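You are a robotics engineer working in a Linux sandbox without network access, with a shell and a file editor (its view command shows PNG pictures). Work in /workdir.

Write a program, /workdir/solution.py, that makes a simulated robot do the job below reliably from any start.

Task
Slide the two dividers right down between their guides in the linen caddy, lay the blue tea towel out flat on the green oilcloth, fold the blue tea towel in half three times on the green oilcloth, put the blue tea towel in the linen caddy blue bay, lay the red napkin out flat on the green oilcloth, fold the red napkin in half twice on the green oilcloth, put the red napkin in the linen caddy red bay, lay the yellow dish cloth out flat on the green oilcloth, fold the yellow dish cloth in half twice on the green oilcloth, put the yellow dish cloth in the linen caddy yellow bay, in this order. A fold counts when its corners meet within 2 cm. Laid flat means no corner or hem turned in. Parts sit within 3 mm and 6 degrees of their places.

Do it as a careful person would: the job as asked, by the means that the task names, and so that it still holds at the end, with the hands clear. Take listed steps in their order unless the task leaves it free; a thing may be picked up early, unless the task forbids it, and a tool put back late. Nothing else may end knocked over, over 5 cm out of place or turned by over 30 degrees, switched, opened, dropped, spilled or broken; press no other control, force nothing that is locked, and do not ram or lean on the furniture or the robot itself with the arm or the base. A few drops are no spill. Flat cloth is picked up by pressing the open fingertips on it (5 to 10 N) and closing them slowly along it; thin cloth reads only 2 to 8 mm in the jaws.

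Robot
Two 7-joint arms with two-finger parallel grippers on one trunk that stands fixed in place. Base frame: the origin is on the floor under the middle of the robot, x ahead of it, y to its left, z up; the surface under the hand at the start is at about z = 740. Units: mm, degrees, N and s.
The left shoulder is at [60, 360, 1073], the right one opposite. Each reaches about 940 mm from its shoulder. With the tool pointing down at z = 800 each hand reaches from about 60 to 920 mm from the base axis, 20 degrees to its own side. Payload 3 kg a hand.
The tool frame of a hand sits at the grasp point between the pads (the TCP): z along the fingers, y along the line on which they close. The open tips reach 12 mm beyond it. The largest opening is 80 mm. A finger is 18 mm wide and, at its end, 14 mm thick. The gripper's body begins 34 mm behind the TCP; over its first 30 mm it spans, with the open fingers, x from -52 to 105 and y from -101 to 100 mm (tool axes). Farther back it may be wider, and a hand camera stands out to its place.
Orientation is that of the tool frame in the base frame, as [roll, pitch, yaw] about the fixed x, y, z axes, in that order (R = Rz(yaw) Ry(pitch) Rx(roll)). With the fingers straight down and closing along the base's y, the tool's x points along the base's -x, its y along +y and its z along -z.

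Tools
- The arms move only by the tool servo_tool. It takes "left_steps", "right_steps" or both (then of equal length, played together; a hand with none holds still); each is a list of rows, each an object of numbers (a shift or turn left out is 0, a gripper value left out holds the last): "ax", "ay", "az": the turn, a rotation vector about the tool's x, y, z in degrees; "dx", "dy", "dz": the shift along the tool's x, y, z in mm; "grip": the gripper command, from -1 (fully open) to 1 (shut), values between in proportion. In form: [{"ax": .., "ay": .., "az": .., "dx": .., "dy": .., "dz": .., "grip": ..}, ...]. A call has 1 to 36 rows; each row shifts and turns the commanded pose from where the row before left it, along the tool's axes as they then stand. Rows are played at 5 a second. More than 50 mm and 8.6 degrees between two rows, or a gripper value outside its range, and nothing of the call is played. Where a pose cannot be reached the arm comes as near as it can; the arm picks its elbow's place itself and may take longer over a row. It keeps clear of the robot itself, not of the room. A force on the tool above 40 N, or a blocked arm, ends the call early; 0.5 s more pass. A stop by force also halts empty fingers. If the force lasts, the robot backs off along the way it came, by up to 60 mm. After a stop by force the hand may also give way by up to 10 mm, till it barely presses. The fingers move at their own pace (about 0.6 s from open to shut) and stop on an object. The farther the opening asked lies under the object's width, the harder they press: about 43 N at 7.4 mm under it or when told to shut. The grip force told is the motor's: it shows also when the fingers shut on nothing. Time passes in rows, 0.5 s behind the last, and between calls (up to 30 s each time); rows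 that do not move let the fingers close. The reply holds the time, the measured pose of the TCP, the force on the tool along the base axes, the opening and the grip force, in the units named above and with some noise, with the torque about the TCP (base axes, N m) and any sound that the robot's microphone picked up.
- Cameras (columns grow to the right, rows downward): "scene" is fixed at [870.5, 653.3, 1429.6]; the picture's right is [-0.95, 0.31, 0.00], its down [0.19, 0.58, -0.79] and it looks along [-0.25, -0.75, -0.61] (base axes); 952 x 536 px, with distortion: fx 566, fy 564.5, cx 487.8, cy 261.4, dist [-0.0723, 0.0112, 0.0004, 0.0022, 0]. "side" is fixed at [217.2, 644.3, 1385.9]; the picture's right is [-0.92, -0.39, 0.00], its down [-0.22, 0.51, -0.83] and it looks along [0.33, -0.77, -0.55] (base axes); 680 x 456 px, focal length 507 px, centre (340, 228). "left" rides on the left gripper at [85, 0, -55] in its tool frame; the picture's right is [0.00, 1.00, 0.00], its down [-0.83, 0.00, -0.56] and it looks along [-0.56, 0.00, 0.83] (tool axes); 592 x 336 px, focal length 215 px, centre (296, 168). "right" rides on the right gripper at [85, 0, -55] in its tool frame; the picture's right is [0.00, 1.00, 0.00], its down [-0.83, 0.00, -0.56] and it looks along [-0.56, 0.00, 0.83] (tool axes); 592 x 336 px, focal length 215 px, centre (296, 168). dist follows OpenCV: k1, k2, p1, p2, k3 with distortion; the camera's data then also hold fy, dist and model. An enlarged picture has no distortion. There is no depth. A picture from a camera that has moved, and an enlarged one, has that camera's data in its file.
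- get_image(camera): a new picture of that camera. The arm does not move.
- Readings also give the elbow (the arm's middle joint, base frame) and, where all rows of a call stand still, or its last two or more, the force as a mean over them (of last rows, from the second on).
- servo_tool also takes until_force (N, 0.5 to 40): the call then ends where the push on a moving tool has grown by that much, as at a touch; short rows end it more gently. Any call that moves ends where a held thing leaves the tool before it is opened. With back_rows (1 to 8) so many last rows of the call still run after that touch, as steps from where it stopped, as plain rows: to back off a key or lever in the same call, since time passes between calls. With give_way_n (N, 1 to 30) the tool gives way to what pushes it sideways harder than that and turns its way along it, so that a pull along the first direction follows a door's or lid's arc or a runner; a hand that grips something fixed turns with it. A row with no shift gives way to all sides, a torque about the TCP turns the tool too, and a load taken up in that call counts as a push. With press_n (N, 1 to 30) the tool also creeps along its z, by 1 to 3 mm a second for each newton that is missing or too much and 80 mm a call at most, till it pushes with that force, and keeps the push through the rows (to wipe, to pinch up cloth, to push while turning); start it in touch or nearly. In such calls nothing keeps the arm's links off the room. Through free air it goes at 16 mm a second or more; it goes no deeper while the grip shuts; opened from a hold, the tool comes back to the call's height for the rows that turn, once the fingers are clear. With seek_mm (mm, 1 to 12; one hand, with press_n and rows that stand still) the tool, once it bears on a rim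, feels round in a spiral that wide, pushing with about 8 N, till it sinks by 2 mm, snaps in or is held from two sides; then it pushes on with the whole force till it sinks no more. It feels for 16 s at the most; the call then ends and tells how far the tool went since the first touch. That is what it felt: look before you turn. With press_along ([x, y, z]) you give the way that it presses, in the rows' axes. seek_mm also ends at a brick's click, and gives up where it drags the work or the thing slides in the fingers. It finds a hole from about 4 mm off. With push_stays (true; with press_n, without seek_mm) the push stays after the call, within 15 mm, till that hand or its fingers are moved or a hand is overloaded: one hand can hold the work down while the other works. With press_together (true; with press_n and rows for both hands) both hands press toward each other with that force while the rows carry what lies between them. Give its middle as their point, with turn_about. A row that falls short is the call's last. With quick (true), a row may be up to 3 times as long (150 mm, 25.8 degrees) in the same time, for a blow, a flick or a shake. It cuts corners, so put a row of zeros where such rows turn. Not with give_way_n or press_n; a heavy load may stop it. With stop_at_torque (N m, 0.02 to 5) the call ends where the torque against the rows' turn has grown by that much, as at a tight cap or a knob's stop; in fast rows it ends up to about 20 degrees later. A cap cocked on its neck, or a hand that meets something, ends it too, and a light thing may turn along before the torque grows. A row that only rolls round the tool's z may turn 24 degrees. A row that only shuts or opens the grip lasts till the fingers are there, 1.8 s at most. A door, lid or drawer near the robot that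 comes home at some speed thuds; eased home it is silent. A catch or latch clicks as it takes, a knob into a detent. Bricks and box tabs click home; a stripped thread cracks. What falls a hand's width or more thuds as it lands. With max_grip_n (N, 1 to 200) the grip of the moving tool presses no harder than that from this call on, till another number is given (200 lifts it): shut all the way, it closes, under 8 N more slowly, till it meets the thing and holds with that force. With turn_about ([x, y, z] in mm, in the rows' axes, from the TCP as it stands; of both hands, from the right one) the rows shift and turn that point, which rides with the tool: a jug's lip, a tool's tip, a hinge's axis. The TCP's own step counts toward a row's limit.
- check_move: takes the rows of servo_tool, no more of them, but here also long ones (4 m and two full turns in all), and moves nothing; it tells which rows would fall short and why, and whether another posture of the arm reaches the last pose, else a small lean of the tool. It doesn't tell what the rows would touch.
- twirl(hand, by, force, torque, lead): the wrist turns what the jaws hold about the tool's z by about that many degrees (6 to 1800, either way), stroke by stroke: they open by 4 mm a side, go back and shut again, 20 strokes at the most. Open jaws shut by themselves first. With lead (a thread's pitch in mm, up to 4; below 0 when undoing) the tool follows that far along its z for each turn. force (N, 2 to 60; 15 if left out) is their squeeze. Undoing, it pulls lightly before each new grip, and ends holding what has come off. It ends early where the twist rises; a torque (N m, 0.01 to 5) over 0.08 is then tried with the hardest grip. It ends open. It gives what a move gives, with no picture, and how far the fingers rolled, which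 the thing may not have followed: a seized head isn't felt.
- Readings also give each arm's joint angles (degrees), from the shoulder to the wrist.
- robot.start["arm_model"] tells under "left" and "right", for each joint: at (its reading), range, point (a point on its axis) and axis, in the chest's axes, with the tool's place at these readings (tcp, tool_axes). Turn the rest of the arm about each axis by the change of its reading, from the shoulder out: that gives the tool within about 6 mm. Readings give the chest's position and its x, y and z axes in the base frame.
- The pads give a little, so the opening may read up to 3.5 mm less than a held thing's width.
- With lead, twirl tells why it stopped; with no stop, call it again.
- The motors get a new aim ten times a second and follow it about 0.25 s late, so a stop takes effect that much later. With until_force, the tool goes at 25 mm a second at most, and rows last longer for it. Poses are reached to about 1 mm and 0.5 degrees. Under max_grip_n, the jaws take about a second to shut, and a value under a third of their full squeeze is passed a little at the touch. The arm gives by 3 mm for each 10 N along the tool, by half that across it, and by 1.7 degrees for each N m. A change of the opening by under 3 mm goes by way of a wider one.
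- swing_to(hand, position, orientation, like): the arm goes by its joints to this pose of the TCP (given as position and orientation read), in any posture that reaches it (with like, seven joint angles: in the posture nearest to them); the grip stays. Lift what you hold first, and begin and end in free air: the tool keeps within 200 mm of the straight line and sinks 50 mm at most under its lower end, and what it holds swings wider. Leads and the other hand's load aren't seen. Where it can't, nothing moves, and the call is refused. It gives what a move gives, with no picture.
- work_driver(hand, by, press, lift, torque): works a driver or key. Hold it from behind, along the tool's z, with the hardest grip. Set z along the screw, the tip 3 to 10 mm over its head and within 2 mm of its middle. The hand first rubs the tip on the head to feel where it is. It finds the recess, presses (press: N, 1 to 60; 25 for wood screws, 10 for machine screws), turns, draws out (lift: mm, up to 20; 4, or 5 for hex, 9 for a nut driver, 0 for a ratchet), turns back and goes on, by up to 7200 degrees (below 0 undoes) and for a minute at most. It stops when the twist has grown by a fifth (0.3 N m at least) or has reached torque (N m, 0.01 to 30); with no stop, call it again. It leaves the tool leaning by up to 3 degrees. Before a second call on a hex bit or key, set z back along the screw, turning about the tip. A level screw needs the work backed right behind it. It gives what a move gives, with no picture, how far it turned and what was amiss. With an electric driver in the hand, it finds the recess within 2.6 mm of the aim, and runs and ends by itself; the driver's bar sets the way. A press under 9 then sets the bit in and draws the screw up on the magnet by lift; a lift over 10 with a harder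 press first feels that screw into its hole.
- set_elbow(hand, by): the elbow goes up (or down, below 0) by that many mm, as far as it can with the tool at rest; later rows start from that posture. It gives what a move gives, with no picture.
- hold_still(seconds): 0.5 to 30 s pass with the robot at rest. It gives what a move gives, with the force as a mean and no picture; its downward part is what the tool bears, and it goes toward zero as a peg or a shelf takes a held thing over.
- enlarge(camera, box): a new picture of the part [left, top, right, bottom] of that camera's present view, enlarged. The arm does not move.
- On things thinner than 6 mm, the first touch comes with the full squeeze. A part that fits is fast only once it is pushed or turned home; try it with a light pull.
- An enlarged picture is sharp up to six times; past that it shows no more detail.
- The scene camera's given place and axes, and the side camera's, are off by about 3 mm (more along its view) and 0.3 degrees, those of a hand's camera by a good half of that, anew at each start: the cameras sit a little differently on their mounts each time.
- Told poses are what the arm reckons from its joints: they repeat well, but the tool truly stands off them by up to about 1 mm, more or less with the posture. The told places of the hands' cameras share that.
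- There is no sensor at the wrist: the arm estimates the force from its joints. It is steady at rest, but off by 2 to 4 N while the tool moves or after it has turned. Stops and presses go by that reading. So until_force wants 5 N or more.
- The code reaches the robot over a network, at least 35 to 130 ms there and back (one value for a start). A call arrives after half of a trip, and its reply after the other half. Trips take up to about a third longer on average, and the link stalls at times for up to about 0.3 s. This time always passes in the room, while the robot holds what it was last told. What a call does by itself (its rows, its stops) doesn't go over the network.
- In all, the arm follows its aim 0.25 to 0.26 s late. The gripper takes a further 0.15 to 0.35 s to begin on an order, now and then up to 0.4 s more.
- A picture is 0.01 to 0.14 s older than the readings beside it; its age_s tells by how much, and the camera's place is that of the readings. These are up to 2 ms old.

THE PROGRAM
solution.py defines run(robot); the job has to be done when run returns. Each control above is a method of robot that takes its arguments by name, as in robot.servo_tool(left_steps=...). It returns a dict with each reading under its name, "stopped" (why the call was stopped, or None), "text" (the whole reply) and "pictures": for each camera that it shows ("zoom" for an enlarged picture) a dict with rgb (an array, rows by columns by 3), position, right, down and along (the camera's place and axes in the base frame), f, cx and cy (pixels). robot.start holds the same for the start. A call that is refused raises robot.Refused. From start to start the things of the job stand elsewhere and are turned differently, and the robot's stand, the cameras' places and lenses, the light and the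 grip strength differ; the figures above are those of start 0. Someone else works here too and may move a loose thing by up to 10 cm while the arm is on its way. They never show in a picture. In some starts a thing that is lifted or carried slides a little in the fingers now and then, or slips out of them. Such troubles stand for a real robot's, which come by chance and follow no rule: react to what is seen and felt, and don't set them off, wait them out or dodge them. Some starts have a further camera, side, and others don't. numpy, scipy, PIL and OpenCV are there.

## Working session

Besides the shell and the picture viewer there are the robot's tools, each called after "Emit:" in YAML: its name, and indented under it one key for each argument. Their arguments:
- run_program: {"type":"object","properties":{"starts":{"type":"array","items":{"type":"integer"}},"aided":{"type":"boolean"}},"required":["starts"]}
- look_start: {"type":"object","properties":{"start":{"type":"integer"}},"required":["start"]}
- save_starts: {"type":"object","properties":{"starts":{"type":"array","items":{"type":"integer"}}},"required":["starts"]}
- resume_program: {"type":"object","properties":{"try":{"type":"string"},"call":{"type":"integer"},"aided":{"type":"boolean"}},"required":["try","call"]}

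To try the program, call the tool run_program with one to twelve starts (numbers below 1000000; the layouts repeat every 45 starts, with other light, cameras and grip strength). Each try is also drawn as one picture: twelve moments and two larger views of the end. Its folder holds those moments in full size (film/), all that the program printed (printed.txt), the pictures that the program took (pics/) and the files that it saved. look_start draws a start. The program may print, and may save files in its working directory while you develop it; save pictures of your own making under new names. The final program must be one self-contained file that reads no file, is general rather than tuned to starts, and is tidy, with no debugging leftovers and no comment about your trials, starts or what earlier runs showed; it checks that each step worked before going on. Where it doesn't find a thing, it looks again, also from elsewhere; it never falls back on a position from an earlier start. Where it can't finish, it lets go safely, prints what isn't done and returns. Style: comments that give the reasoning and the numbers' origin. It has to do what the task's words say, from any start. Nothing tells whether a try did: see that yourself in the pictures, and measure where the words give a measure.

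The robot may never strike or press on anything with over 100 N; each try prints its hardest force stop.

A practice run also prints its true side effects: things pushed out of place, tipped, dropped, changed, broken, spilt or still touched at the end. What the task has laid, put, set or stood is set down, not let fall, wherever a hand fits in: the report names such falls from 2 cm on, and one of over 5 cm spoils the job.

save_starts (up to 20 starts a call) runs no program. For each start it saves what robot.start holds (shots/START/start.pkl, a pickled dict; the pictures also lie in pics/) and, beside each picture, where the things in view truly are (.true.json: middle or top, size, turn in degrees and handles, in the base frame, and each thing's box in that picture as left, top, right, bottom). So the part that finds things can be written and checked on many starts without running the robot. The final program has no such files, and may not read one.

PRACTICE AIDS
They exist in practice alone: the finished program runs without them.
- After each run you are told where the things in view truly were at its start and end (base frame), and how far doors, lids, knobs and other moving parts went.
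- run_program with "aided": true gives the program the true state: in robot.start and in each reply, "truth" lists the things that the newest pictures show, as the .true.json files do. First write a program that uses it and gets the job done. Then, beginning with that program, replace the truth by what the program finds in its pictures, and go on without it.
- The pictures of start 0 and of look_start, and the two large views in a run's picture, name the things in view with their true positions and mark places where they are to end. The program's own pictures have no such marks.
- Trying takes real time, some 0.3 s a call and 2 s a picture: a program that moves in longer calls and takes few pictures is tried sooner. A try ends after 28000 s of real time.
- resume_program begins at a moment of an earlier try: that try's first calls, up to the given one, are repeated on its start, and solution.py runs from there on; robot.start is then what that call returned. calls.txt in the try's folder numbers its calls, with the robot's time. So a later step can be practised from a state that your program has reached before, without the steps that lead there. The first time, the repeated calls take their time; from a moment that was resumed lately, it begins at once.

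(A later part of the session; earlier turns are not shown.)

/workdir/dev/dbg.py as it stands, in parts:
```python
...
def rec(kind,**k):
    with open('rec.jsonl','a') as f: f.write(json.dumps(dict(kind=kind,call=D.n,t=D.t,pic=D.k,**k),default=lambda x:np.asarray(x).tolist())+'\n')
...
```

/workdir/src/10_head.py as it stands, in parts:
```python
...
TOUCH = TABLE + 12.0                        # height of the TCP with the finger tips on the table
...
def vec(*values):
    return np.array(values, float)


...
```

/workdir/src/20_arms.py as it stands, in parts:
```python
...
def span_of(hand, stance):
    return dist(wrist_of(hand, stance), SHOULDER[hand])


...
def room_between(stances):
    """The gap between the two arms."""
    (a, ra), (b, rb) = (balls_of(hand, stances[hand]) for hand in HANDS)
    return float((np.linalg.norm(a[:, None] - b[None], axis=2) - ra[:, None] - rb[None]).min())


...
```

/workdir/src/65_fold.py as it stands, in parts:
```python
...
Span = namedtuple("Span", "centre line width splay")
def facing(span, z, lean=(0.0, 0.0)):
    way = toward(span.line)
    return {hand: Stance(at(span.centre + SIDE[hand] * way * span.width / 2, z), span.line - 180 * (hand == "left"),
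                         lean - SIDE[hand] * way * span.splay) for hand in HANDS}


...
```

```bash
cd /workdir; cat src/60_spread.py
```

```text
# ---------------------------------------------------------------------------------------------
# Laying a cloth out flat
# ---------------------------------------------------------------------------------------------

class Spreader(Pincher):
    """Cloth is always trailed toward the outer finger. The other way, it would turn over about
    the pinch, and the held hem would end rolled in."""

    def __init__(self, bench):
        super().__init__(bench)
        self.chance = np.random.default_rng(0)      # varies the choice when one keeps failing
        self.last_holds = []
        self.last_way = -1.0                        # the sign of x in which the cloth was last trailed

    def release(self, grasps, jaws, scooped):
        self.arms.move(each(self.arms.stances(grasps), lambda stance: stance.level(TOUCH + 12)), speed=80)
        if scooped:
            self.arms.grip(grasps, [jaws])
        else:
            self.undo(grasps, jaws)

    # ----- with one hand

    def drape(self, cloth, sight, hands=HANDS, noise=0.2):
        """Lifts the cloth by one tip and trails it across the oilcloth: that draws it out, with a
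        corner at the trailing end, and gives two hands room to work."""
        choices = []
        for vertex, hand in itertools.product(sight.vertices, hands):
            # Off the oilcloth, only the side of a heap that faces it is known to be free.
            beyond = max(0.0, vertex.xy[1] - max(sight.ring[:, 1].mean() + 30, self.bench.middle[1] + self.bench.half[1]))
            for grasp in self.grasps(hand, tip_hold(vertex), sight)[:1]:
                worth = 2 * squareness(vertex) - vertex.angle / 90 - 0.3 * grasp.cost - beyond / 5
                choices.append((worth + self.chance.normal(0, noise), hand, grasp))
        if not choices or max(choice[0] for choice in choices) < -4:
            depth = ndimage.distance_transform_edt(sight.mask)
            inside = sight.grid.xy[np.unravel_index(depth.argmax(), depth.shape)]
            choices = [(-grasp.cost, hand, grasp) for hand in hands for angle in (0, 90)
                       for grasp in self.grasps(hand, Hold(inside, toward(angle), 40, -25, 50), sight)[:1]]
        if not choices:
            raise Trouble(f"the {cloth.name} is out of reach")
        _, hand, grasp = max(choices, key=lambda choice: choice[0])
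        dbg_draw({hand: grasp}, 'drape')                                                    #DBG
        self.arms.move({OTHER[hand]: self.bench.aside(OTHER[hand])}, speed=550)
        jaws = self.pinch({hand: grasp})
        drop = 0.9 * math.hypot(cloth.length, cloth.width) - 25
        start = self.bench.middle + (90, SIDE[hand] * 175)
        end = self.bench.middle + (-70, -SIDE[hand] * 105)
        yaw = wrap(heading(start - end) - 90 * grasp.sense, heading(outward(hand, end)) - SIDE[hand] * 35)
        yaw = heading(outward(hand, end)) + SIDE[hand] * np.clip(roll_of(hand, Stance(at(end, TOUCH), yaw)), -150, 75)
        self.arms.glide({hand: eased_reach(hand, self.arms.stance(hand).level(TABLE + 0.9 * drop), 20)}, 1.4)
        for spot, seconds in ((at(start, TABLE + drop), 1.6), (at(end, TOUCH + 25), 2.2)):
            self.arms.glide({hand: eased_reach(hand, Stance(spot, yaw), 20)}, seconds)
        self.release({hand: grasp}, jaws, D.scoop)
        self.last_holds = []

    # ----- with two hands

    @staticmethod
    def hanging_yaws(stances):
        """The yaws that keep both holds untwisted once the hands are abreast, as far as the hands'
        bodies allow, and how many degrees are left over."""
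        twist = wrap(90 - heading(stances["left"].xy - stances["right"].xy))
        wanted = {hand: SIDE[hand] * (stance.yaw + twist) for hand, stance in stances.items()}
        least = 45 if dist(stances["left"].xy, stances["right"].xy) > 240 else 70
        yaws = {hand: float(np.clip(yaw, -180 + least, -least)) for hand, yaw in wanted.items()}
        return ({hand: SIDE[hand] * yaws[hand] for hand in HANDS},
                sum(abs(yaws[hand] - wanted[hand]) for hand in HANDS))

    def workable(self, grasps):
        """Whether the arms stay apart on the way to these grasps, in them and on the way up."""
        down = each(grasps, lambda grasp: grasp.stance)
        shut = each(grasps, lambda grasp: grasp.stance.moved(inner_way(grasp.stance, grasp.sense) * grasp.jaws / 2))
        if min(room_between(down), room_between(shut)) < 24:
            return False
        aloft = self.abreast(self.hanging_yaws(shut)[0], self.bench.middle[0], TOUCH + 300,
                             dist(shut["left"].xy, shut["right"].xy))
        ways = [{hand: self.bench.lookout(hand).blend(down[hand].level(self.bench.CRUISE), share) for hand in HANDS}
                for share in (0.5, 0.75)] + [self.wheeled(shut, aloft, share) for share in (0.33, 0.66, 1)]
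        return min(map(room_between, ways)) > 14

    def choose(self, pairs, sight, noise):
        """The best pair that the hands can take, with their grasps, or None."""
        best, best_worth = None, 0.0
        ranked = sorted(((pair.worth + self.chance.normal(0, noise), pair) for pair in pairs), key=lambda p: -p[0])
        for worth, pair in ranked[:14]:
            if worth < best_worth:
                break
            choices = []
            for left, right in (pair.holds, pair.holds[::-1]):
                twist = abs(wrap(90 - heading(left.xy - right.xy)))
                if twist < 115:
                    for both in itertools.product(self.grasps("left", left, sight)[:7], self.grasps("right", right, sight)[:7]):
                        # Abreast, the hands face each other: their outer fingers must be on one side.
                        if both[0].sense != both[1].sense:
                            grasps = dict(zip(HANDS, both))
                            wring = self.hanging_yaws(each(grasps, lambda grasp: grasp.stance))[1]
                            choices.append((worth - 0.02 * (both[0].cost + both[1].cost + twist / 60 + wring / 30), grasps))
            for worth, grasps in sorted(choices, key=lambda choice: -choice[0])[:14]:
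                if worth > best_worth and self.workable(grasps):
                    best, best_worth = (pair, grasps), worth
        return best

    def spread(self, cloth, pair, grasps, turn_over=False):
        """Lifts the cloth by two holds, pulls it taut and trails it onto the oilcloth."""
        middle, half = self.bench.middle, self.bench.half
        jaws = self.pinch(grasps)
        held = self.arms.stances()
        yaws = self.hanging_yaws(held)[0]
        way = grasps["right"].sense * (-1 if turn_over else 1)
        width = dist(held["left"].xy, held["right"].xy)
        taken = jaws + max(hold.tail for hold in pair.holds)

        def hanging_length():
            if pair.hem:
                return cloth.length + cloth.width - pair.hem - taken
            # The wider the holds are apart, the nearer they are to a diagonal, and the less hangs.
            return float(np.clip(cloth.length + cloth.width - width - 2 * taken + 20, 0.72 * cloth.width, cloth.length))

        up = {hand: eased_reach(hand, stance.moved(UP * 110)) for hand, stance in held.items()}
        self.arms.glide(up, 0.8)
        top = TOUCH + hanging_length() + 45
        aloft = self.abreast(yaws, middle[0] + 20, top, width - 4)
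        self.arms.trace(lambda share: self.wheeled(up, aloft, share), 1.8)
        # The hands part till the cloth pulls back, and no farther than the oilcloth has room for.
        widest = min(pair.hem + 5 if pair.hem else math.hypot(cloth.length, cloth.width), 2 * half[1] - 60)
        if widest > width:
            taut = self.abreast(yaws, middle[0] + 20, top, widest)
            self.arms.play(self.arms.route([(taut, 40)]), until_force=6)
        say('taut', [self.arms.gap(h) for h in HANDS], round(dist(*[s.xy for s in self.arms.stances().values()])))   #DBG
        if not all(map(self.holding, HANDS)):
            raise Trouble("the cloth slipped out")
        width = dist(*[stance.xy for stance in self.arms.stances().values()]) - 5
        length = hanging_length()
        # The hem meets the table at a shallow angle and is drawn on, or it would be tucked under.
        # The stand may reach 25 mm over the oilcloth's far edge; the table ends at the near one.
        if way > 0:
            last = middle[0] + half[0] - 35 - taken - 8
            first = max(last - length - 55, middle[0] - half[0] + 12, 315)
        else:
            last = max(middle[0] - 15 - (length + taken) / 2 + taken, middle[0] - half[0] + taken + 25)
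            first = min(last + length + 55, middle[0] + half[0] + 10)
        top, lean = TOUCH + length + 15, -np.interp(first, (330, 430), (30, 0))
        self.arms.glide(self.abreast(yaws, first, top, width, lean), 1.3)
        self.arms.trace(lambda share: self.abreast(yaws, first + (last - first) * share,
                                                   np.interp(share, (0, 0.22, 1), (top, top - 42, TOUCH + 22)), width,
                                                   lean * max(0.0, 1 - 1.3 * share)), 1.8)
        self.last_holds, self.last_way = [stance.xy for stance in self.arms.stances().values()], way
        D.opt.update(way=way, laid=own(cloth.name))                                         #DBG
        self.release(grasps, jaws, turn_over or max(hold.tail for hold in pair.holds) < 0)

    # ----- smoothing

    def brush(self, sight, strokes):
        """One finger pins the cloth at the stroke's start. The other, which a lean of 3.5 degrees
        keeps just clear of it, opens outward and lays down what stands up or is turned in."""
        for start, end in sorted(strokes, key=lambda stroke: -stroke[1][1]):
            way, jaws = unit(end - start), min(dist(start, end), 76.0)
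            choices = [(grasp.cost + 0.5 * (SIDE[hand] * (end[1] - self.bench.middle[1]) < 0), hand, grasp) for hand in HANDS
                       for grasp in self.grasps(hand, Hold(start - 14 * way, -way, 20, -jaws, jaws), sight)]
            if choices:
                _, hand, grasp = min(choices, key=lambda choice: choice[0])
                inner = inner_way(grasp.stance, grasp.sense)
                shut = skimming(Stance(at(start + 14 * inner, TOUCH), grasp.stance.yaw, grasp.stance.lean - 3.5 * inner), 0, LAYER)
                over = {hand: eased_reach(hand, shut.level(self.bench.CRUISE - 30)), OTHER[hand]: self.bench.aside(OTHER[hand])}
                self.arms.follow(self.arms.route([(over, 550), ({hand: shut.moved(UP * 25)}, 300), ({hand: shut.moved(UP * 3)}, 100)]), 0)
                self.bear_down([hand], 0, 6)
                self.work_jaws({hand: grasp.sense}, 0, np.r_[np.linspace(0, jaws, int(jaws / 7) + 2)[1:], jaws, jaws], 6)
                self.arms.move({hand: eased_reach(hand, self.arms.stance(hand).moved(UP * 60))}, speed=250)

    @staticmethod
    def flaws(cloth, frame):
        """The strokes that would lay down what is missing from the outline, with how much that is.
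        A flap reaches as far in from its crease as the outline misses."""
        found = []
        for corner, missing in zip(frame.corners, frame.missing(frame.corners)):
            if missing > 8:
                way = unit(corner - frame.centre)
                found.append((missing, corner - way * (2 * missing + 14), corner + way * 4))
        wanted = (cloth.length, cloth.width) if frame.lengths[0] > frame.lengths[1] else (cloth.width, cloth.length)
        for side, normal in enumerate(frame.normals):
            depth, point = frame.dent(side)
            if depth > 10:
                found.append((depth, point - normal * (2 * depth + 14), point + normal * 4))
            # A side that is too short has a hem turned in, or standing, at one of its ends.
            short = wanted[side % 2] - frame.lengths[side]
            if short > 15:
                for end, way in zip(frame.along(side, (0, 1)), (-left_of(normal), left_of(normal))):
                    found.append((short, end - way * (short + 14) - normal * 16, end + way * (short + 4) - normal * 16))
        return found

    @staticmethod
    def side_pairs(cloth, frame, last_holds):
        """For a cloth that lies nearly open: its sides, the soundest first."""
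        missing = frame.missing(frame.corners)
        pairs = []
        for side, normal in enumerate(frame.normals):
            hem = min(cloth.length, cloth.width, key=lambda size: abs(size - frame.lengths[side]))
            if hem != cloth.length:
                continue
            ends = missing[[side, (side + 1) % 4]]
            holds = []
            for corner, gone, way in zip(frame.along(side, (0, 1)), ends, (left_of(normal), -left_of(normal))):
                point = corner + way * (13 + 1.3 * max(0.0, gone - 8))
                while frame.missing([point])[0] > 1 and dist(point, corner) < 150:
                    point = point - normal * 2
                holds.append(Hold(point, -normal, 0, TAIL, D.jaws))
            worth = 1.3 + 0.1 * abs(normal[0]) - 0.008 * (ends.sum() + frame.dent(side)[0])
            # What the last pinches left is best mended by letting it hang from the opposite side.
            if last_holds:
                worth -= 0.2 * unit(np.mean(last_holds, axis=0) - frame.centre) @ normal
            pairs.append(Pair(worth, holds, hem))
        return pairs

    def lay_flat(self, cloth, rounds=30):
        """Returns the frame of the cloth once it lies flat on the oilcloth."""
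        brushed, relaid, best_share, stuck = 0, 0, 0.0, 0
        self.last_holds = []
        for _ in range(rounds):
            try:
                sight = self.bench.look(cloth)
                if sight is None or (np.abs(sight.ring - self.bench.middle) > self.bench.half).any(-1).mean() > 0.5:
                    self.fetch(cloth)
                    continue
                share = sight.area / (cloth.length * cloth.width)
                stuck = 0 if share > min(best_share + 0.05, 0.75) else stuck + 1
                best_share = max(share, best_share)
                pairs = pairs_of(sight.ring, sight.vertices, cloth, self.last_holds)
                turn_over = False
                if share > 0.75:
                    frame = Frame(sight.ring)
                    flaws = self.flaws(cloth, frame)
                    lengthwise = cloth.length == cloth.width or frame.lengths[0] > frame.lengths[1]
                    worst = max([0.0] + [flaw[0] for flaw in flaws])
                    dbg_frame(frame, flaws)                                                 #DBG
                    if worst < (12 if brushed else 1) and lengthwise and frame.skew < 26 and share > 0.94:
                        dbg_draw({}, 'FLAT'); closeup(self.bench, sight, 'c')               #DBG
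                        return sight
                    if flaws and not brushed and worst < 45 and lengthwise:
                        brushed += 1
                        dbg_draw({}, 'brush', flaws); closeup(self.bench, sight, 'c')       #DBG
                        self.brush(sight, [flaw[1:] for flaw in flaws])
                        continue
                    # What neither brushing nor trailing opens is tucked under; it has to come on top.
                    relaid += brushed
                    turn_over = relaid == 3
                    relaid %= 3
                    pairs = self.side_pairs(cloth, frame, self.last_holds) + [pair._replace(worth=pair.worth - 0.3) for pair in pairs]
                brushed = 0
                choice = self.choose(pairs, sight, 0.02 + 0.03 * stuck) if stuck < 4 and share > 0.28 or stuck == 1 else None
                if choice:
                    dbg_draw(choice[1], f"{'F' if turn_over else 'A' if choice[0].hem else 'D'}{choice[0].worth:.2f}")   #DBG
                    self.spread(cloth, *choice, turn_over)
                else:
                    self.drape(cloth, sight, noise=0.2 + 0.2 * stuck)
                    best_share = 0.0
            except Trouble as trouble:
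                say('TROUBLE', trouble); D.opt['trouble'] = str(trouble)[:60]               #DBG
                self.let_go()
                self.last_holds = []
        raise Trouble(f"the {cloth.name} could not be laid flat")

    def fetch(self, cloth):
        """Finds a cloth that lies beside the oilcloth, and drapes it over that."""
        middle, half = self.bench.middle, self.bench.half
        places = [middle + offset for offset in ((40, half[1] + 90), (-90, half[1] + 160), (200, half[1] + 140), (half[0] + 60, 0))]
        for _ in range(8):
            place = places.pop(0)
            hand = "left" if place[1] > -60 else "right"
            self.arms.move({OTHER[hand]: self.bench.aside(OTHER[hand]), hand: eased_reach(hand, viewpoint(place, 450, 0, 20))}, gap=80)
            sight = self.bench.see(cloth, [hand], place, TABLE + 8)
            if sight and dist(sight.ring.mean(0), place) < 60:
                return self.drape(cloth, sight, [hand])
            if sight:
                places.insert(0, sight.ring.mean(0))
            if not places:
                break
        raise Trouble(f"the {cloth.name} was not found")
```

```bash
cd /workdir; cat src/65_fold.py; cat dev/dbg.py dev/e17.py dev/e18.py dev/bx.sh dev/an25.py dev/looks.py; cat /tmp/x.py
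```

```text
# ---------------------------------------------------------------------------------------------
# Folding, and putting away
# ---------------------------------------------------------------------------------------------

# Where the hands pinch a crease: the middle between them, the heading from the right hand to the
# left one, their distance, and how far their fingers lean toward each other.
Span = namedtuple("Span", "centre line width splay")


def facing(span, z, lean=(0.0, 0.0)):
    way = toward(span.line)
    return {hand: Stance(at(span.centre + SIDE[hand] * way * span.width / 2, z), span.line - 180 * (hand == "left"),
                         lean - SIDE[hand] * way * span.splay) for hand in HANDS}


def landing(top, low):
    """Rows of (travel, height) for trailing a hanging cloth, whose hem begins 12 mm over the table.
    A hem that is set down steeply buckles and is tucked under; so the first 150 mm are shallow,
    and brisk, which swings the hem back. Then the hand slows, or the cloth would slide on."""
    travel = 185 + top - low - 44
    gone = np.cumsum(PACE)
    gone = np.r_[gone[gone < travel - 25], travel - 18, travel - 6, travel]
    return list(zip(gone, np.interp(gone, (0, 100, 150, 185, travel), (top, top - 15, top - 26, top - 44, low))))


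class Folder(Pincher):
    """A fold is made by pinching both ends of its crease, lifting till the halves hang side by
    side, and trailing them onto the oilcloth: so they come to lie evenly by themselves."""

    def creases(self, frame, sides, insets, jaws, thickness):
        """The ways to pinch the line from the middle of one of these sides to the opposite one."""
        found = []
        for side, splay in itertools.product(sides, (0, 7, 14)):
            left, right = (frame.along(k, [0.5])[0] - frame.normals[k] * inset for k, inset in zip((side, (side + 2) % 4), insets))
            span = Span((left + right) / 2, wrap(heading(left - right), 90), dist(left, right), splay)
            stances = each(facing(span, TOUCH), lambda stance: skimming(stance, jaws, thickness))
            room = room_between(stances)
            if room > 12 and all(self.bench.fits(hand, stance) for hand, stance in stances.items()):
                found.append((min(room, 45) - 0.2 * splay - 0.05 * abs(span.line - 130), span, stances))
        if not found:
            raise Trouble("the crease is out of reach")
        return max(found, key=lambda way: way[0])[1:]

    def take_up(self, stances, jaws, layers):
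        grasps = each(stances, lambda stance: Grasp(stance, jaws, 0, 0))
        dbg_draw(grasps, 'M')                                                               #DBG
        over = each(stances, lambda stance: stance.level(self.bench.CRUISE))
        middle = (over["left"].xy + over["right"].xy) / 2
        wide = each(over, lambda stance: Stance(at(stance.xy + unit(stance.xy - middle) * 40, stance.spot[2] + 60), stance.yaw, stance.lean))
        start = self.arms.stances()
        self.arms.trace(lambda share: self.wheeled(start, wide, share), 2.0, jaws)
        self.approach(grasps, jaws)
        if opt('ease', *EASE):
            self.bear_down(grasps, jaws, 12)
            self.arms.grip(HANDS, np.linspace(jaws, 12 + 4 * layers, 8)[1:], press_n=12)
            self.arms.move(each(self.arms.stances(), lambda stance: stance.moved(UP * 5)), speed=30)
            self.arms.grip(HANDS, [0, 0])
        else:
            self.close(grasps, jaws, 12)
        D.opt['gaps'] = [self.arms.gap(h) for h in stances]; D.opt['shut'] = own(D.last[1].name)   #DBG
        if not all(map(self.holding, stances)):
            self.undo(grasps, jaws)
            return False
        return True

    def halve(self, cloth, frame, count, sides, insets, line, way):
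        """One fold. Its crease comes to lie along the heading `line`, on the side `way` of the packet."""
        layers, middle = 2 ** count, self.bench.middle
        jaws = (46, 58, 72)[count]
        span, stances = self.creases(frame, sides, insets, jaws, layers * LAYER)
        if not self.take_up(stances, jaws, layers):
            return False
        half = (cloth.length, cloth.width, cloth.length / 2)[count] / 2
        hanging = half - jaws / 2
        last_fold = count == cloth.folds - 1
        top, low = TOUCH + hanging + 22, TOUCH + 2 * layers * LAYER + (4 if last_fold else 14)
        self.arms.glide(facing(span, top), 0.8 + hanging / 200)
        D.opt.update(up=own(cloth.name), upgap=[self.arms.gap(h) for h in HANDS], top=top, span=span); tipshot(self.bench, HANDS)   #DBG
        path = landing(top, low)
        travel = path[-1][0]
        last = vec(np.clip(520, middle[0] - 25, middle[0]), middle[1]) + way * min(travel - 175, 100)

        def aloft(share):
            return facing(Span(span.centre + (last - way * travel - span.centre) * share, span.line + (line - span.line) * share,
                               span.width, span.splay + (14 - span.splay) * share), top, -15 * share * way)

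        self.arms.trace(aloft, 1.6 + abs(line - span.line) / 60)
        rows = [facing(Span(last - way * (travel - gone), line, span.width, 14), z,
                       -np.interp(z, (low, low + 60), (0 if last_fold else 18, 15)) * way) for gone, z in path]
        self.arms.follow({hand: [row[hand] for row in rows] for hand in HANDS})
        D.opt['laid'] = own(cloth.name)                                                     #DBG
        if last_fold:
            self.bear_down(HANDS, 0, 6)
        self.arms.grip(HANDS, [36 if last_fold else 70])
        self.arms.move(each(self.arms.stances(), lambda stance: stance.moved(UP * 60)), speed=150)
        return True

    def fold(self, cloth, sight, first=0):
        """Makes all folds, and returns the sight of the bundle and the side of its last crease.
        Hands that are close together must stand nearly abreast, so each crease but the last is
        laid nearly along x: the next one then runs across."""
        way = toward(LINES[cloth.folds][first - 1] - 90) if first else None
        for count in range(first, cloth.folds):
            area, line = sight.area, LINES[cloth.folds][count]
            onward = toward(line - 90) * (1 if count < cloth.folds - 1 or self.bench.bays[cloth.colour][0][0] > 600 else -1)
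            for _ in range(3):
                frame = Frame(sight.ring)
                D.frame = frame; before = own(cloth.name)                                   #DBG
                if count:
                    sides, insets = [np.argmax(np.dot(frame.normals, way))], (11, 19)
                else:
                    sides, insets = [k for k in range(4) if frame.lengths[k] > 0.85 * cloth.length], (17, 17)
                done = self.halve(cloth, frame, count, sides, insets, line, onward)
                o = dict(D.opt)                                                             #DBG
                sight = self.bench.look(cloth)
                if sight is None:
                    raise Trouble(f"the {cloth.name} was lost from sight")
                dbg_fold(self.bench, cloth, sight, frame, 2 ** count, o, before, area)      #DBG
                if done:
                    break
            if not 0.4 < sight.area / area < 0.64:
                dbg_draw({}, 'bad')                                                         #DBG
                raise Trouble(f"a fold of the {cloth.name} came out uneven")
            way = onward
        return sight, way

    def stow(self, cloth, sight, crease):
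        """Takes the bundle by its last crease, which holds all layers, and trails it into its bay."""
        hand, (bay, room) = "right", self.bench.bays[cloth.colour]
        frame, thickness = Frame(sight.ring), 2 ** cloth.folds * LAYER
        length = cloth.length / 2 ** (cloth.folds - 1)
        side, bite = np.argmax(np.dot(frame.normals, crease)), opt('bite', *BITES)
        way, jaws = np.sign(crease[0]), bite + 10
        hold = Hold(frame.along(side, [0.5])[0], -frame.normals[side], 0, -10, jaws)
        grasp = min(self.grasps(hand, hold, sight, thickness), key=lambda grasp: abs(grasp.stance.yaw - 90))
        scoop = inner_way(grasp.stance, grasp.sense) * math.degrees(math.atan(0.4 * thickness / (jaws + 14)))
        grasp = grasp._replace(stance=Stance(grasp.stance.spot, grasp.stance.yaw, grasp.stance.lean + scoop))
        D.frame = frame; dbg_draw({hand: grasp}, 'stow'); before = own(cloth.name)          #DBG
        self.arms.move({"left": self.bench.aside("left")}, speed=550)
        self.approach({hand: grasp}, jaws)
        self.close({hand: grasp}, jaws, 10)
        D.opt['gaps'] = [self.arms.gap(hand)]; D.opt['shut'] = own(cloth.name); tipshot(self.bench, [hand])   #DBG
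        if not self.holding(hand):
            raise Trouble("the pinch missed")
        hanging = length - bite
        high = self.bench.HIGH_EDGE + 12 + hanging + 20
        self.arms.glide({hand: self.arms.stance(hand).level(high)}, 1.4)
        sideshot(self.bench, hand, hanging); D.opt['up'] = own(cloth.name); D.opt['upgap'] = self.arms.gap(hand); D.opt['hand'] = self.arms.stance(hand).spot   #DBG
        last = bay[0] + way * (hanging - length / 2 + 8)
        first = bay[0] - way * (room / 2 + 25)

        def placed(x, z):
            return {hand: eased_reach(hand, Stance(vec(x, bay[1], z), 90))}

        self.arms.glide(placed(first, high), 2.2)
        top, low = TABLE + 30 + 12 + hanging, TOUCH + 6 + thickness + 10
        self.arms.glide(placed(first, top), 0.6)
        self.arms.trace(lambda share: placed(first + (last - first) * share, np.interp(share, (0, 0.35, 1), (top, top - 12, low))), 2.0)
        D.opt['laid'] = own(cloth.name)                                                     #DBG
        self.arms.grip([hand], [40])
        self.arms.move({hand: eased_reach(hand, self.arms.stance(hand).level(self.bench.CRUISE + 20))}, speed=200)
        dbg_stow(self.bench, cloth, bay, before)                                            #DBG

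LINES = {2: (165, 85), 3: (165, 148, 85)}
EASE = (0, 1); BITES = (36, 48)
PACE = [60, 70, 50, 35] + [25] * 12
import os, re, time, json, pickle, traceback
np.set_printoptions(precision=1,suppress=True,linewidth=200)
class D:
    truth=None; t0=time.time(); k=0; t=0; n=0; log=None; opt={}; last=None; frame=None
    start=int((re.findall(r'start(\d+)',os.getcwd()) or [0])[-1]); rng=np.random.default_rng([start,int((re.findall(r'runs/(\d+)',os.getcwd()) or [0])[-1])])
def say(*a):
    if D.log is None: D.log=open('log.txt','w',buffering=1)
    print(f'[{D.n} t={D.t:.0f} r={time.time()-D.t0:.0f}]',*a,file=D.log)
def rec(kind,**k):
    with open('rec.jsonl','a') as f: f.write(json.dumps(dict(kind=kind,call=D.n,t=D.t,pic=D.k,**k),default=lambda x:np.asarray(x).tolist())+'\n')
def opt(key,*values):
    D.opt[key]=values[D.rng.integers(len(values))]; return D.opt[key]
def dbg_call(arms,tool,reply):
    D.n+=1; D.t=reply.get('time_s',D.t)
    if 'truth' in reply: D.truth=reply['truth']
    s=reply.get('stopped')
    if s and 'as much as' not in s: say('STOP',tool,re.sub(r'stopped in |; the comm.*|\(the readings.*','',s)[:110],*[np.round(reply.get(h+k)).astype(int).tolist() for h in HANDS for k in ('_position','_joint angles')])
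    if tool=='servo_tool':
        for k,v in reply.items():
            if 'short' in k or 'sound' in k or 'heard' in k: say('NOTE',k,str(v)[:160])
def thing(name):
    t=[t for t in D.truth or [] if t['name']==name]; return t[0] if t else None
def own(name):
    t=thing(name); return np.zeros((0,3)) if t is None else np.array(t['own_corners'])
def tell(name):
    t=thing(name)
    return '' if t is None else f"own {[[int(x) for x in c] for c in t['own_corners']]} open {t['lies_open']} top {t['top_z']}".replace(', ',',')
def snap(tag,rgb):
    D.k+=1; cv2.imwrite(f'v{D.k:03d}_{tag}.jpg',np.ascontiguousarray(rgb[:,:,::-1]),[cv2.IMWRITE_JPEG_QUALITY,90])
def dbg_sight(bench,cloth,sight,plans):
    D.last=(bench,cloth,sight,plans,thing(cloth.name)); D.frame=None; share=sight.area/cloth.length/cloth.width
    say('look',D.k+1,f'{share:.2f}',tell(cloth.name)); rec('look',name=cloth.colour,share=share,truth=thing(cloth.name),opt=D.opt); D.opt={}
def dbg_frame(frame,flaws):
    D.frame=frame; rec('frame',lengths=frame.lengths,corners=frame.corners,missing=frame.missing(frame.corners),dents=[frame.dent(k)[0] for k in range(4)],skew=frame.skew,flaws=len(flaws))
def dbg_draw(grasps,text,strokes=()):
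    bench,cloth,s,plans,truth=D.last; g=s.grid; im=plans[0].copy(); px=lambda q:tuple(int(x) for x in g.cells(q[:2])[::-1]); D.opt['act']=text
    cv2.polylines(im,[np.int32([px(q) for q in s.ring])],True,(255,255,0),1)
    if D.frame is not None: cv2.polylines(im,[np.int32([px(q) for q in D.frame.corners])],True,(255,255,255),1)
    else:
        for v in s.vertices: cv2.putText(im,f'{v.angle:.0f}',px(v.xy-inward(v)*16+vec(5,-10)),0,0.6,(255,255,255) if squareness(v)<0.5 else (0,255,0),1+(squareness(v)>0.5))
    for c in truth['own_corners'] if truth else []: cv2.circle(im,px(c),5,(0,255,255) if c[2]<747 else (255,128,0),-1)
    for h,p in grasps.items():
        p=getattr(p,'stance',p); d=left_of(toward(p.yaw)); cv2.line(im,px(p.xy-d*20),px(p.xy+d*20),(255,0,255) if h=='left' else (255,0,0),4)
    for f in strokes: cv2.arrowedLine(im,px(f[-2]),px(f[-1]),(0,255,0),2)
    cv2.putText(im,f'{s.area/cloth.length/cloth.width:.2f} {text}',(150,26),0,0.9,(255,255,255),2); snap('look',im)
    pickle.dump(dict(plans=[cv2.imencode('.jpg',p,[1,95])[1] for p in plans],ring=s.ring,origin=g.origin,truth=truth,O=bench.middle,name=cloth.name),open(f'look{D.k:03d}.pkl','wb'))
def closeup(b,sight,tag):
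    lo,hi=sight.ring.min(0)-15,sight.ring.max(0)+15
    for h in HANDS: snap(tag,b.zoom(h,[[x,y,745] for x in (lo[0],hi[0]) for y in (lo[1],hi[1])]).rgb)
def tipshot(b,hands):
    for h in hands: snap('t',b.arms.call('enlarge',camera=h,box=[146,120,446,290])['pictures']['zoom']['rgb'])
def errs(c): return [round(x) for x in sorted(dist(c[i,:2],c[j,:2]) for i,j in itertools.combinations(range(4),2))] if len(c) else []
def sideshot(b,hand,hanging):
    p=b.arms.stance(hand).spot; snap('s',b.zoom(OTHER[hand],[p+(x,y,z) for x in (-70,70) for y in (-70,70) for z in (0,-hanging-30)]).rgb)
def dbg_fold(b,cloth,sight,F,layers,o,before,a0):
    G=Frame(sight.ring); D.frame=G; closeup(b,sight,'f'); c=own(cloth.name)
    rec('fold',name=cloth.colour,layers=layers,opt=o,before=before,after=c,errs=errs(c),l0=F.lengths,l1=G.lengths,c0=F.corners,c1=G.corners,ratio=sight.area/a0,missing=G.missing(G.corners),top=thing(cloth.name)['top_z'])
    say('fold',layers,errs(c),round(sight.area/a0,2))
def dbg_stow(b,cloth,bay,before):
    o=dict(D.opt); b.arms.move({'right':eased_reach('right',viewpoint(bay,260,0,20))},gap=80)
    snap('b',b.zoom('right',[[bay[0]+x,bay[1]+y,750] for x in (-110,110) for y in (-110,110)]).rgb); c=own(cloth.name)
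    rec('stow',name=cloth.colour,opt=o,before=before,after=c,errs0=errs(before),errs=errs(c),bay=bay,truth=thing(cloth.name)); say('stow',errs(before),errs(c))
def stash(b,sp,cloth):
    a=b.arms; b.withdraw(); s=b.see(cloth)
    if s is None: return
    c=s.grid.xy[s.mask].mean(0); a.move({'left':b.aside('left')}); s=Stance(at(c,760)); g={'right':Grasp(s,80,0,0)}; sp.approach(g,80); sp.close(g,80,8)
    q=b.bays[cloth.colour][0]; E=lambda z:{'right':eased_reach('right',Stance(at(q,z)))}; a.move({'right':s.level(1080)},E(1080),E(850)); a.grip(['right'],[80])
def main(robot):
    b=Bench(robot); a=b.arms; sp=Spreader(b); fo=Folder(b); D.truth=robot.start.get('truth'); D.scene=robot.get_image(camera='scene')['pictures']['scene']; b.find_oilcloth(); b.caddy_edge=b.middle[1]-252
    a.call('get_image',camera='scene'); b.stand=np.mean([t['centre'][:2] for t in D.truth if t['name']=='divider'],0); say('oil',b.middle,b.half,b.white)
    C=b.middle+(83,-355); b.bays={'blue':(C+(-178,0),142),'yellow':(C+(-18,0),158),'red':(C+(160,0),178)}
    D.scoop=D.start%2; D.jaws=(44,56)[D.start//2%2]
    for cloth in CLOTHS[FIRST:]:
        t0=D.t
        try:
            if D.t>TMAX: break
            sight=sp.lay_flat(cloth,11); rec('flat',name=cloth.colour,dt=D.t-t0)
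            fo.stow(cloth,*fo.fold(cloth,sight))
        except Trouble as e:
            say('GIVEUP',e); rec('giveup',name=cloth.colour,why=str(e),opt=D.opt)
            try: sp.let_go(); stash(b,sp,cloth)
            except Trouble as e: say('STASH',e); sp.let_go()
    b.withdraw()
FIRST=0; TMAX=800
def run(robot):
    try: main(robot)
    except Exception: say(traceback.format_exc())
def main(robot):
    b=Bench(robot); a=b.arms; sp=Spreader(b); fo=Folder(b); D.truth=robot.start.get('truth'); b.middle=vec(*O); b.half=vec(200,235); b.caddy_edge=b.middle[1]-252; b.stand=b.middle+(300,-60)
    b.white={'left':vec(-0.22,-0.22),'right':vec(-0.27,-0.2)}
    C=b.middle+(83,-355); b.bays={'blue':(C+(-178,0),142),'yellow':(C+(-18,0),158),'red':(C+(160,0),178)}; D.scoop=0; D.jaws=44
    body(b,a,sp,fo)
def run(robot):
    try: main(robot)
    except Exception: say(traceback.format_exc())
O=(571,-90)
def one(b,fo,cloth,count,way,line,onward,insets=(11,19)):
    s=b.look(cloth); F=Frame(s.ring); D.frame=F; before=own(cloth.name)
    fo.halve(cloth,F,count,[np.argmax(np.dot(F.normals,way))],insets,line,onward); o=dict(D.opt); t=b.look(cloth); dbg_fold(b,cloth,t,F,2**count,o,before,s.area); return t
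#!/bin/bash
cd /workdir; cat src/10_head.py dev/dbg.py src/[2-8]*.py "$@" > solution.py; python3 -m py_compile solution.py; date
import json,sys,glob,numpy as np
I=lambda x:str(np.round(x).astype(int).tolist()).replace(' ','')
for f in sorted(glob.glob(f'runs/{sys.argv[1]}_start*/rec.jsonl')):
  for l in open(f):
    r=json.loads(l); o=r.get('opt',{})
    if r['kind'] in('fold','stow') and (len(sys.argv)<3 or str(r.get('layers','s')) in sys.argv[2]):
        print(r['kind'],r['call'],r['errs'],{k:v for k,v in o.items() if k not in('shut','up','laid','span','top','act')},I(o['span'][1:]) if 'span' in o else '')
        print('  before',I(r['before']))
        for k in ('shut','up','laid'):
            if k in o: print('  ',k,I(o[k]))
        print('  after',I(r['after']), I(r.get('l1',0)))
#!/usr/bin/env python3
"""looks.py run width tag starts... : one row per start"""
import sys,glob,cv2,numpy as np
run,w,tag=sys.argv[1],int(sys.argv[2]),sys.argv[3]; rows=[]; cols=int(2000//w)
for s in sys.argv[4:]:
    s,_,rng=s.partition(':'); fs=sorted(glob.glob(f'runs/{run}_start{s}/v*_{tag}.jpg'))
    if rng: a,b=map(int,rng.split('-')); fs=[f for f in fs if a<=int(f.split('/v')[-1][:3])<=b]
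    ims=[]
    for f in fs:
        im=cv2.imread(f); im=cv2.resize(im,(w,int(im.shape[0]*w/im.shape[1])),interpolation=cv2.INTER_AREA); cv2.putText(im,s+':'+f.split('/v')[-1][:3].lstrip('0'),(2,12),0,0.4,(0,255,255)); ims.append(im)
    for i in range(0,len(ims),cols):
        r=ims[i:i+cols]; H=max(x.shape[0] for x in r); rows.append(np.hstack([np.pad(x,((0,H-x.shape[0]),(0,0),(0,0))) for x in r]))
W=max(r.shape[1] for r in rows); cv2.imwrite('view/a.png',np.vstack([np.pad(r,((0,0),(0,W-r.shape[1]),(0,0))) for r in rows]))
EASE=(0,)
def body(b,a,sp,fo):
    one(b,fo,CLOTHS[0],1,toward(75),148,toward(58))
```

```bash
cd /workdir; mkdir -p old/ctx5; cp src/* dev/dbg.py dev/e17.py dev/e18.py old/ctx5/
cat src/10_head.py src/20_arms.py src/65_fold.py | sed '/^class Folder/,$d' > /tmp/m.py; cat >> /tmp/m.py <<'E'
for O in [(471,-90),(521,-140),(521,-40),(571,-90),(571,-40)]:
    print(O)
    for w in (97,115,177,260):
        print('  w',w,' '.join(f"{l}:{max(room_between(facing(Span(vec(*O)+(-30,0),l,w,s),TOUCH)) for s in (7,14)):.0f}" for l in (0,15,30,45,60,90,120,135,150,165,180)))
    for w in (0,177,260):
        for yc in (O[1],min(0,O[1]+80)):
            r=[]
            for lean in (15,25,35,45):
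                st=facing(Span(vec(O[0]-245,yc),90,w,14 if w==177 else 0),800,(-lean,0)); st2=facing(Span(vec(O[0]-245,yc),90,w,14 if w==177 else 0),950,(-lean,0))
                r.append(f"{lean}:{span_of('right',st['right']):.0f}/{span_of('right',st2['right']):.0f} room {room_between(st):.0f}")
            print('   edge w',w,'y',yc,r)
E
python3 /tmp/m.py; python3 - <<'E'
import json
for l in open('/workdir/runs/027_start3/rec.jsonl'):
    r=json.loads(l)
    if r['kind']=='look': t=r['truth']
print(t)
E
```

```text
(471, -90)
  w 97 0:-6 15:-1 30:10 45:18 60:18 90:18 120:18 135:-3 150:-20 165:-26 180:-43
  w 115 0:6 15:11 30:22 45:36 60:36 90:36 120:35 135:11 150:-4 165:-9 180:-32
  w 177 0:54 15:61 30:73 45:89 60:90 90:90 120:82 135:61 150:46 165:38 180:20
  w 260 0:128 15:136 30:147 45:162 60:167 90:167 120:139 135:123 150:112 165:109 180:81
   edge w 0 y -90 ['15:268/276 room -116', '25:292/299 room -116', '35:320/323 room -116', '45:349/345 room -116']
   edge w 0 y -10 ['15:332/338 room -116', '25:353/357 room -116', '35:376/377 room -116', '45:402/396 room -116']
   edge w 177 y -90 ['15:182/185 room 90', '25:212/215 room 89', '35:245/245 room 87', '45:281/274 room 84']
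   edge w 177 y -10 ['15:230/228 room 90', '25:255/254 room 89', '35:284/280 room 87', '45:315/305 room 84']
   edge w 260 y -90 ['15:183/199 room 104', '25:215/229 room 104', '35:249/258 room 104', '45:285/286 room 104']
   edge w 260 y -10 ['15:231/243 room 104', '25:259/268 room 104', '35:289/294 room 104', '45:321/318 room 104']
(521, -140)
  w 97 0:-6 15:-1 30:10 45:18 60:18 90:18 120:9 135:-13 150:-25 165:-29 180:-55
  w 115 0:6 15:12 30:23 45:36 60:36 90:36 120:22 135:2 150:-8 165:-19 180:-41
  w 177 0:55 15:61 30:74 45:90 60:90 90:90 120:71 135:52 150:41 165:28 180:15
  w 260 0:128 15:136 30:148 45:164 60:167 90:167 120:130 135:117 150:110 165:101 180:60
   edge w 0 y -140 ['15:268/278 room -116', '25:297/307 room -116', '35:329/335 room -116', '45:362/362 room -116']
   edge w 0 y -60 ['15:322/330 room -116', '25:348/354 room -116', '35:376/379 room -116', '45:406/403 room -116']
   edge w 177 y -140 ['15:205/212 room 90', '25:239/247 room 89', '35:276/280 room 87', '45:314/311 room 84']
   edge w 177 y -60 ['15:237/239 room 90', '25:268/270 room 89', '35:301/301 room 87', '45:336/330 room 84']
   edge w 260 y -140 ['15:205/222 room 104', '25:241/256 room 104', '35:279/289 room 104', '45:317/320 room 104']
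   edge w 260 y -60 ['15:239/252 room 104', '25:271/283 room 104', '35:306/313 room 104', '45:341/342 room 104']
(521, -40)
  w 97 0:-6 15:-4 30:4 45:17 60:18 90:18 120:18 135:2 150:-18 165:-26 180:-40
  w 115 0:5 15:8 30:17 45:31 60:36 90:36 120:36 135:16 150:-2 165:-8 180:-29
  w 177 0:53 15:57 30:67 45:81 60:90 90:90 120:88 135:66 150:49 165:39 180:22
  w 260 0:107 15:132 30:141 45:154 60:167 90:167 120:146 135:127 150:115 165:109 180:86
   edge w 0 y -40 ['15:337/344 room -116', '25:362/368 room -116', '35:389/391 room -116', '45:418/414 room -116']
   edge w 0 y 0 ['15:368/374 room -116', '25:391/396 room -116', '35:417/418 room -116', '45:444/439 room -116']
   edge w 177 y -40 ['15:248/249 room 90', '25:277/279 room 89', '35:310/308 room 87', '45:344/337 room 84']
   edge w 177 y 0 ['15:271/271 room 90', '25:299/299 room 89', '35:329/326 room 87', '45:362/353 room 84']
   edge w 260 y -40 ['15:250/262 room 104', '25:281/292 room 104', '35:315/321 room 104', '45:349/349 room 104']
   edge w 260 y 0 ['15:274/284 room 104', '25:303/312 room 104', '35:335/340 room 104', '45:367/366 room 104']
(571, -90)
  w 97 0:-6 15:-4 30:5 45:18 60:18 90:18 120:15 135:-8 150:-23 165:-25 180:-53
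  w 115 0:5 15:8 30:18 45:32 60:36 90:36 120:29 135:7 150:-6 165:-13 180:-40
  w 177 0:53 15:58 30:68 45:83 60:90 90:90 120:77 135:57 150:43 165:33 180:15
  w 260 0:111 15:133 30:143 45:157 60:167 90:167 120:137 135:120 150:111 165:105 180:67
   edge w 0 y -90 ['15:337/345 room -116', '25:366/374 room -116', '35:398/402 room -116', '45:430/428 room -116']
   edge w 0 y -10 ['15:392/398 room -116', '25:418/423 room -116', '35:446/448 room -116', '45:475/472 room -116']
   edge w 177 y -90 ['15:266/271 room 90', '25:300/305 room 89', '35:336/338 room 87', '45:372/369 room 84']
   edge w 177 y -10 ['15:304/305 room 90', '25:334/335 room 89', '35:367/365 room 87', '45:400/394 room 84']
   edge w 260 y -90 ['15:269/281 room 104', '25:304/315 room 104', '35:340/348 room 104', '45:377/379 room 104']
   edge w 260 y -10 ['15:307/317 room 104', '25:339/348 room 104', '35:372/377 room 104', '45:406/406 room 104']
(571, -40)
  w 97 0:-5 15:-5 30:2 45:15 60:18 90:18 120:18 135:-1 150:-19 165:-26 180:-46
  w 115 0:6 15:7 30:15 45:28 60:36 90:36 120:36 135:13 150:-3 165:-8 180:-34
  w 177 0:53 15:56 30:65 45:79 60:90 90:90 120:85 135:63 150:47 165:38 180:19
  w 260 0:99 15:131 30:139 45:152 60:167 90:167 120:144 135:125 150:114 165:109 180:79
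   edge w 0 y -40 ['15:370/377 room -116', '25:398/404 room -116', '35:427/430 room -116', '45:457/454 room -116']
   edge w 0 y 0 ['15:399/405 room -116', '25:425/430 room -116', '35:452/454 room -116', '45:481/478 room -116']
   edge w 177 y -40 ['15:288/291 room 90', '25:320/322 room 89', '35:354/353 room 87', '45:388/383 room 84']
   edge w 177 y 0 ['15:309/310 room 90', '25:339/340 room 89', '35:371/370 room 87', '45:404/398 room 84']
   edge w 260 y -40 ['15:291/302 room 104', '25:324/334 room 104', '35:359/365 room 104', '45:394/394 room 104']
   edge w 260 y 0 ['15:313/322 room 104', '25:344/352 room 104', '35:377/382 room 104', '45:410/410 room 104']
{'name': 'blue tea towel', 'centre': [567.0, -64.0, 746.0], 'corners': [[436.0, -73.0, 752.0], [611.0, -179.0, 743.0], [690.0, -54.0, 755.0], [515.0, 47.0, 747.0]], 'top_z': 761.0, 'own_corners': [[643.0, -136.0, 741.0], [618.0, -167.0, 741.0], [604.0, -178.0, 741.0], [611.0, -179.0, 743.0]], 'lies_open': 0.27}
```

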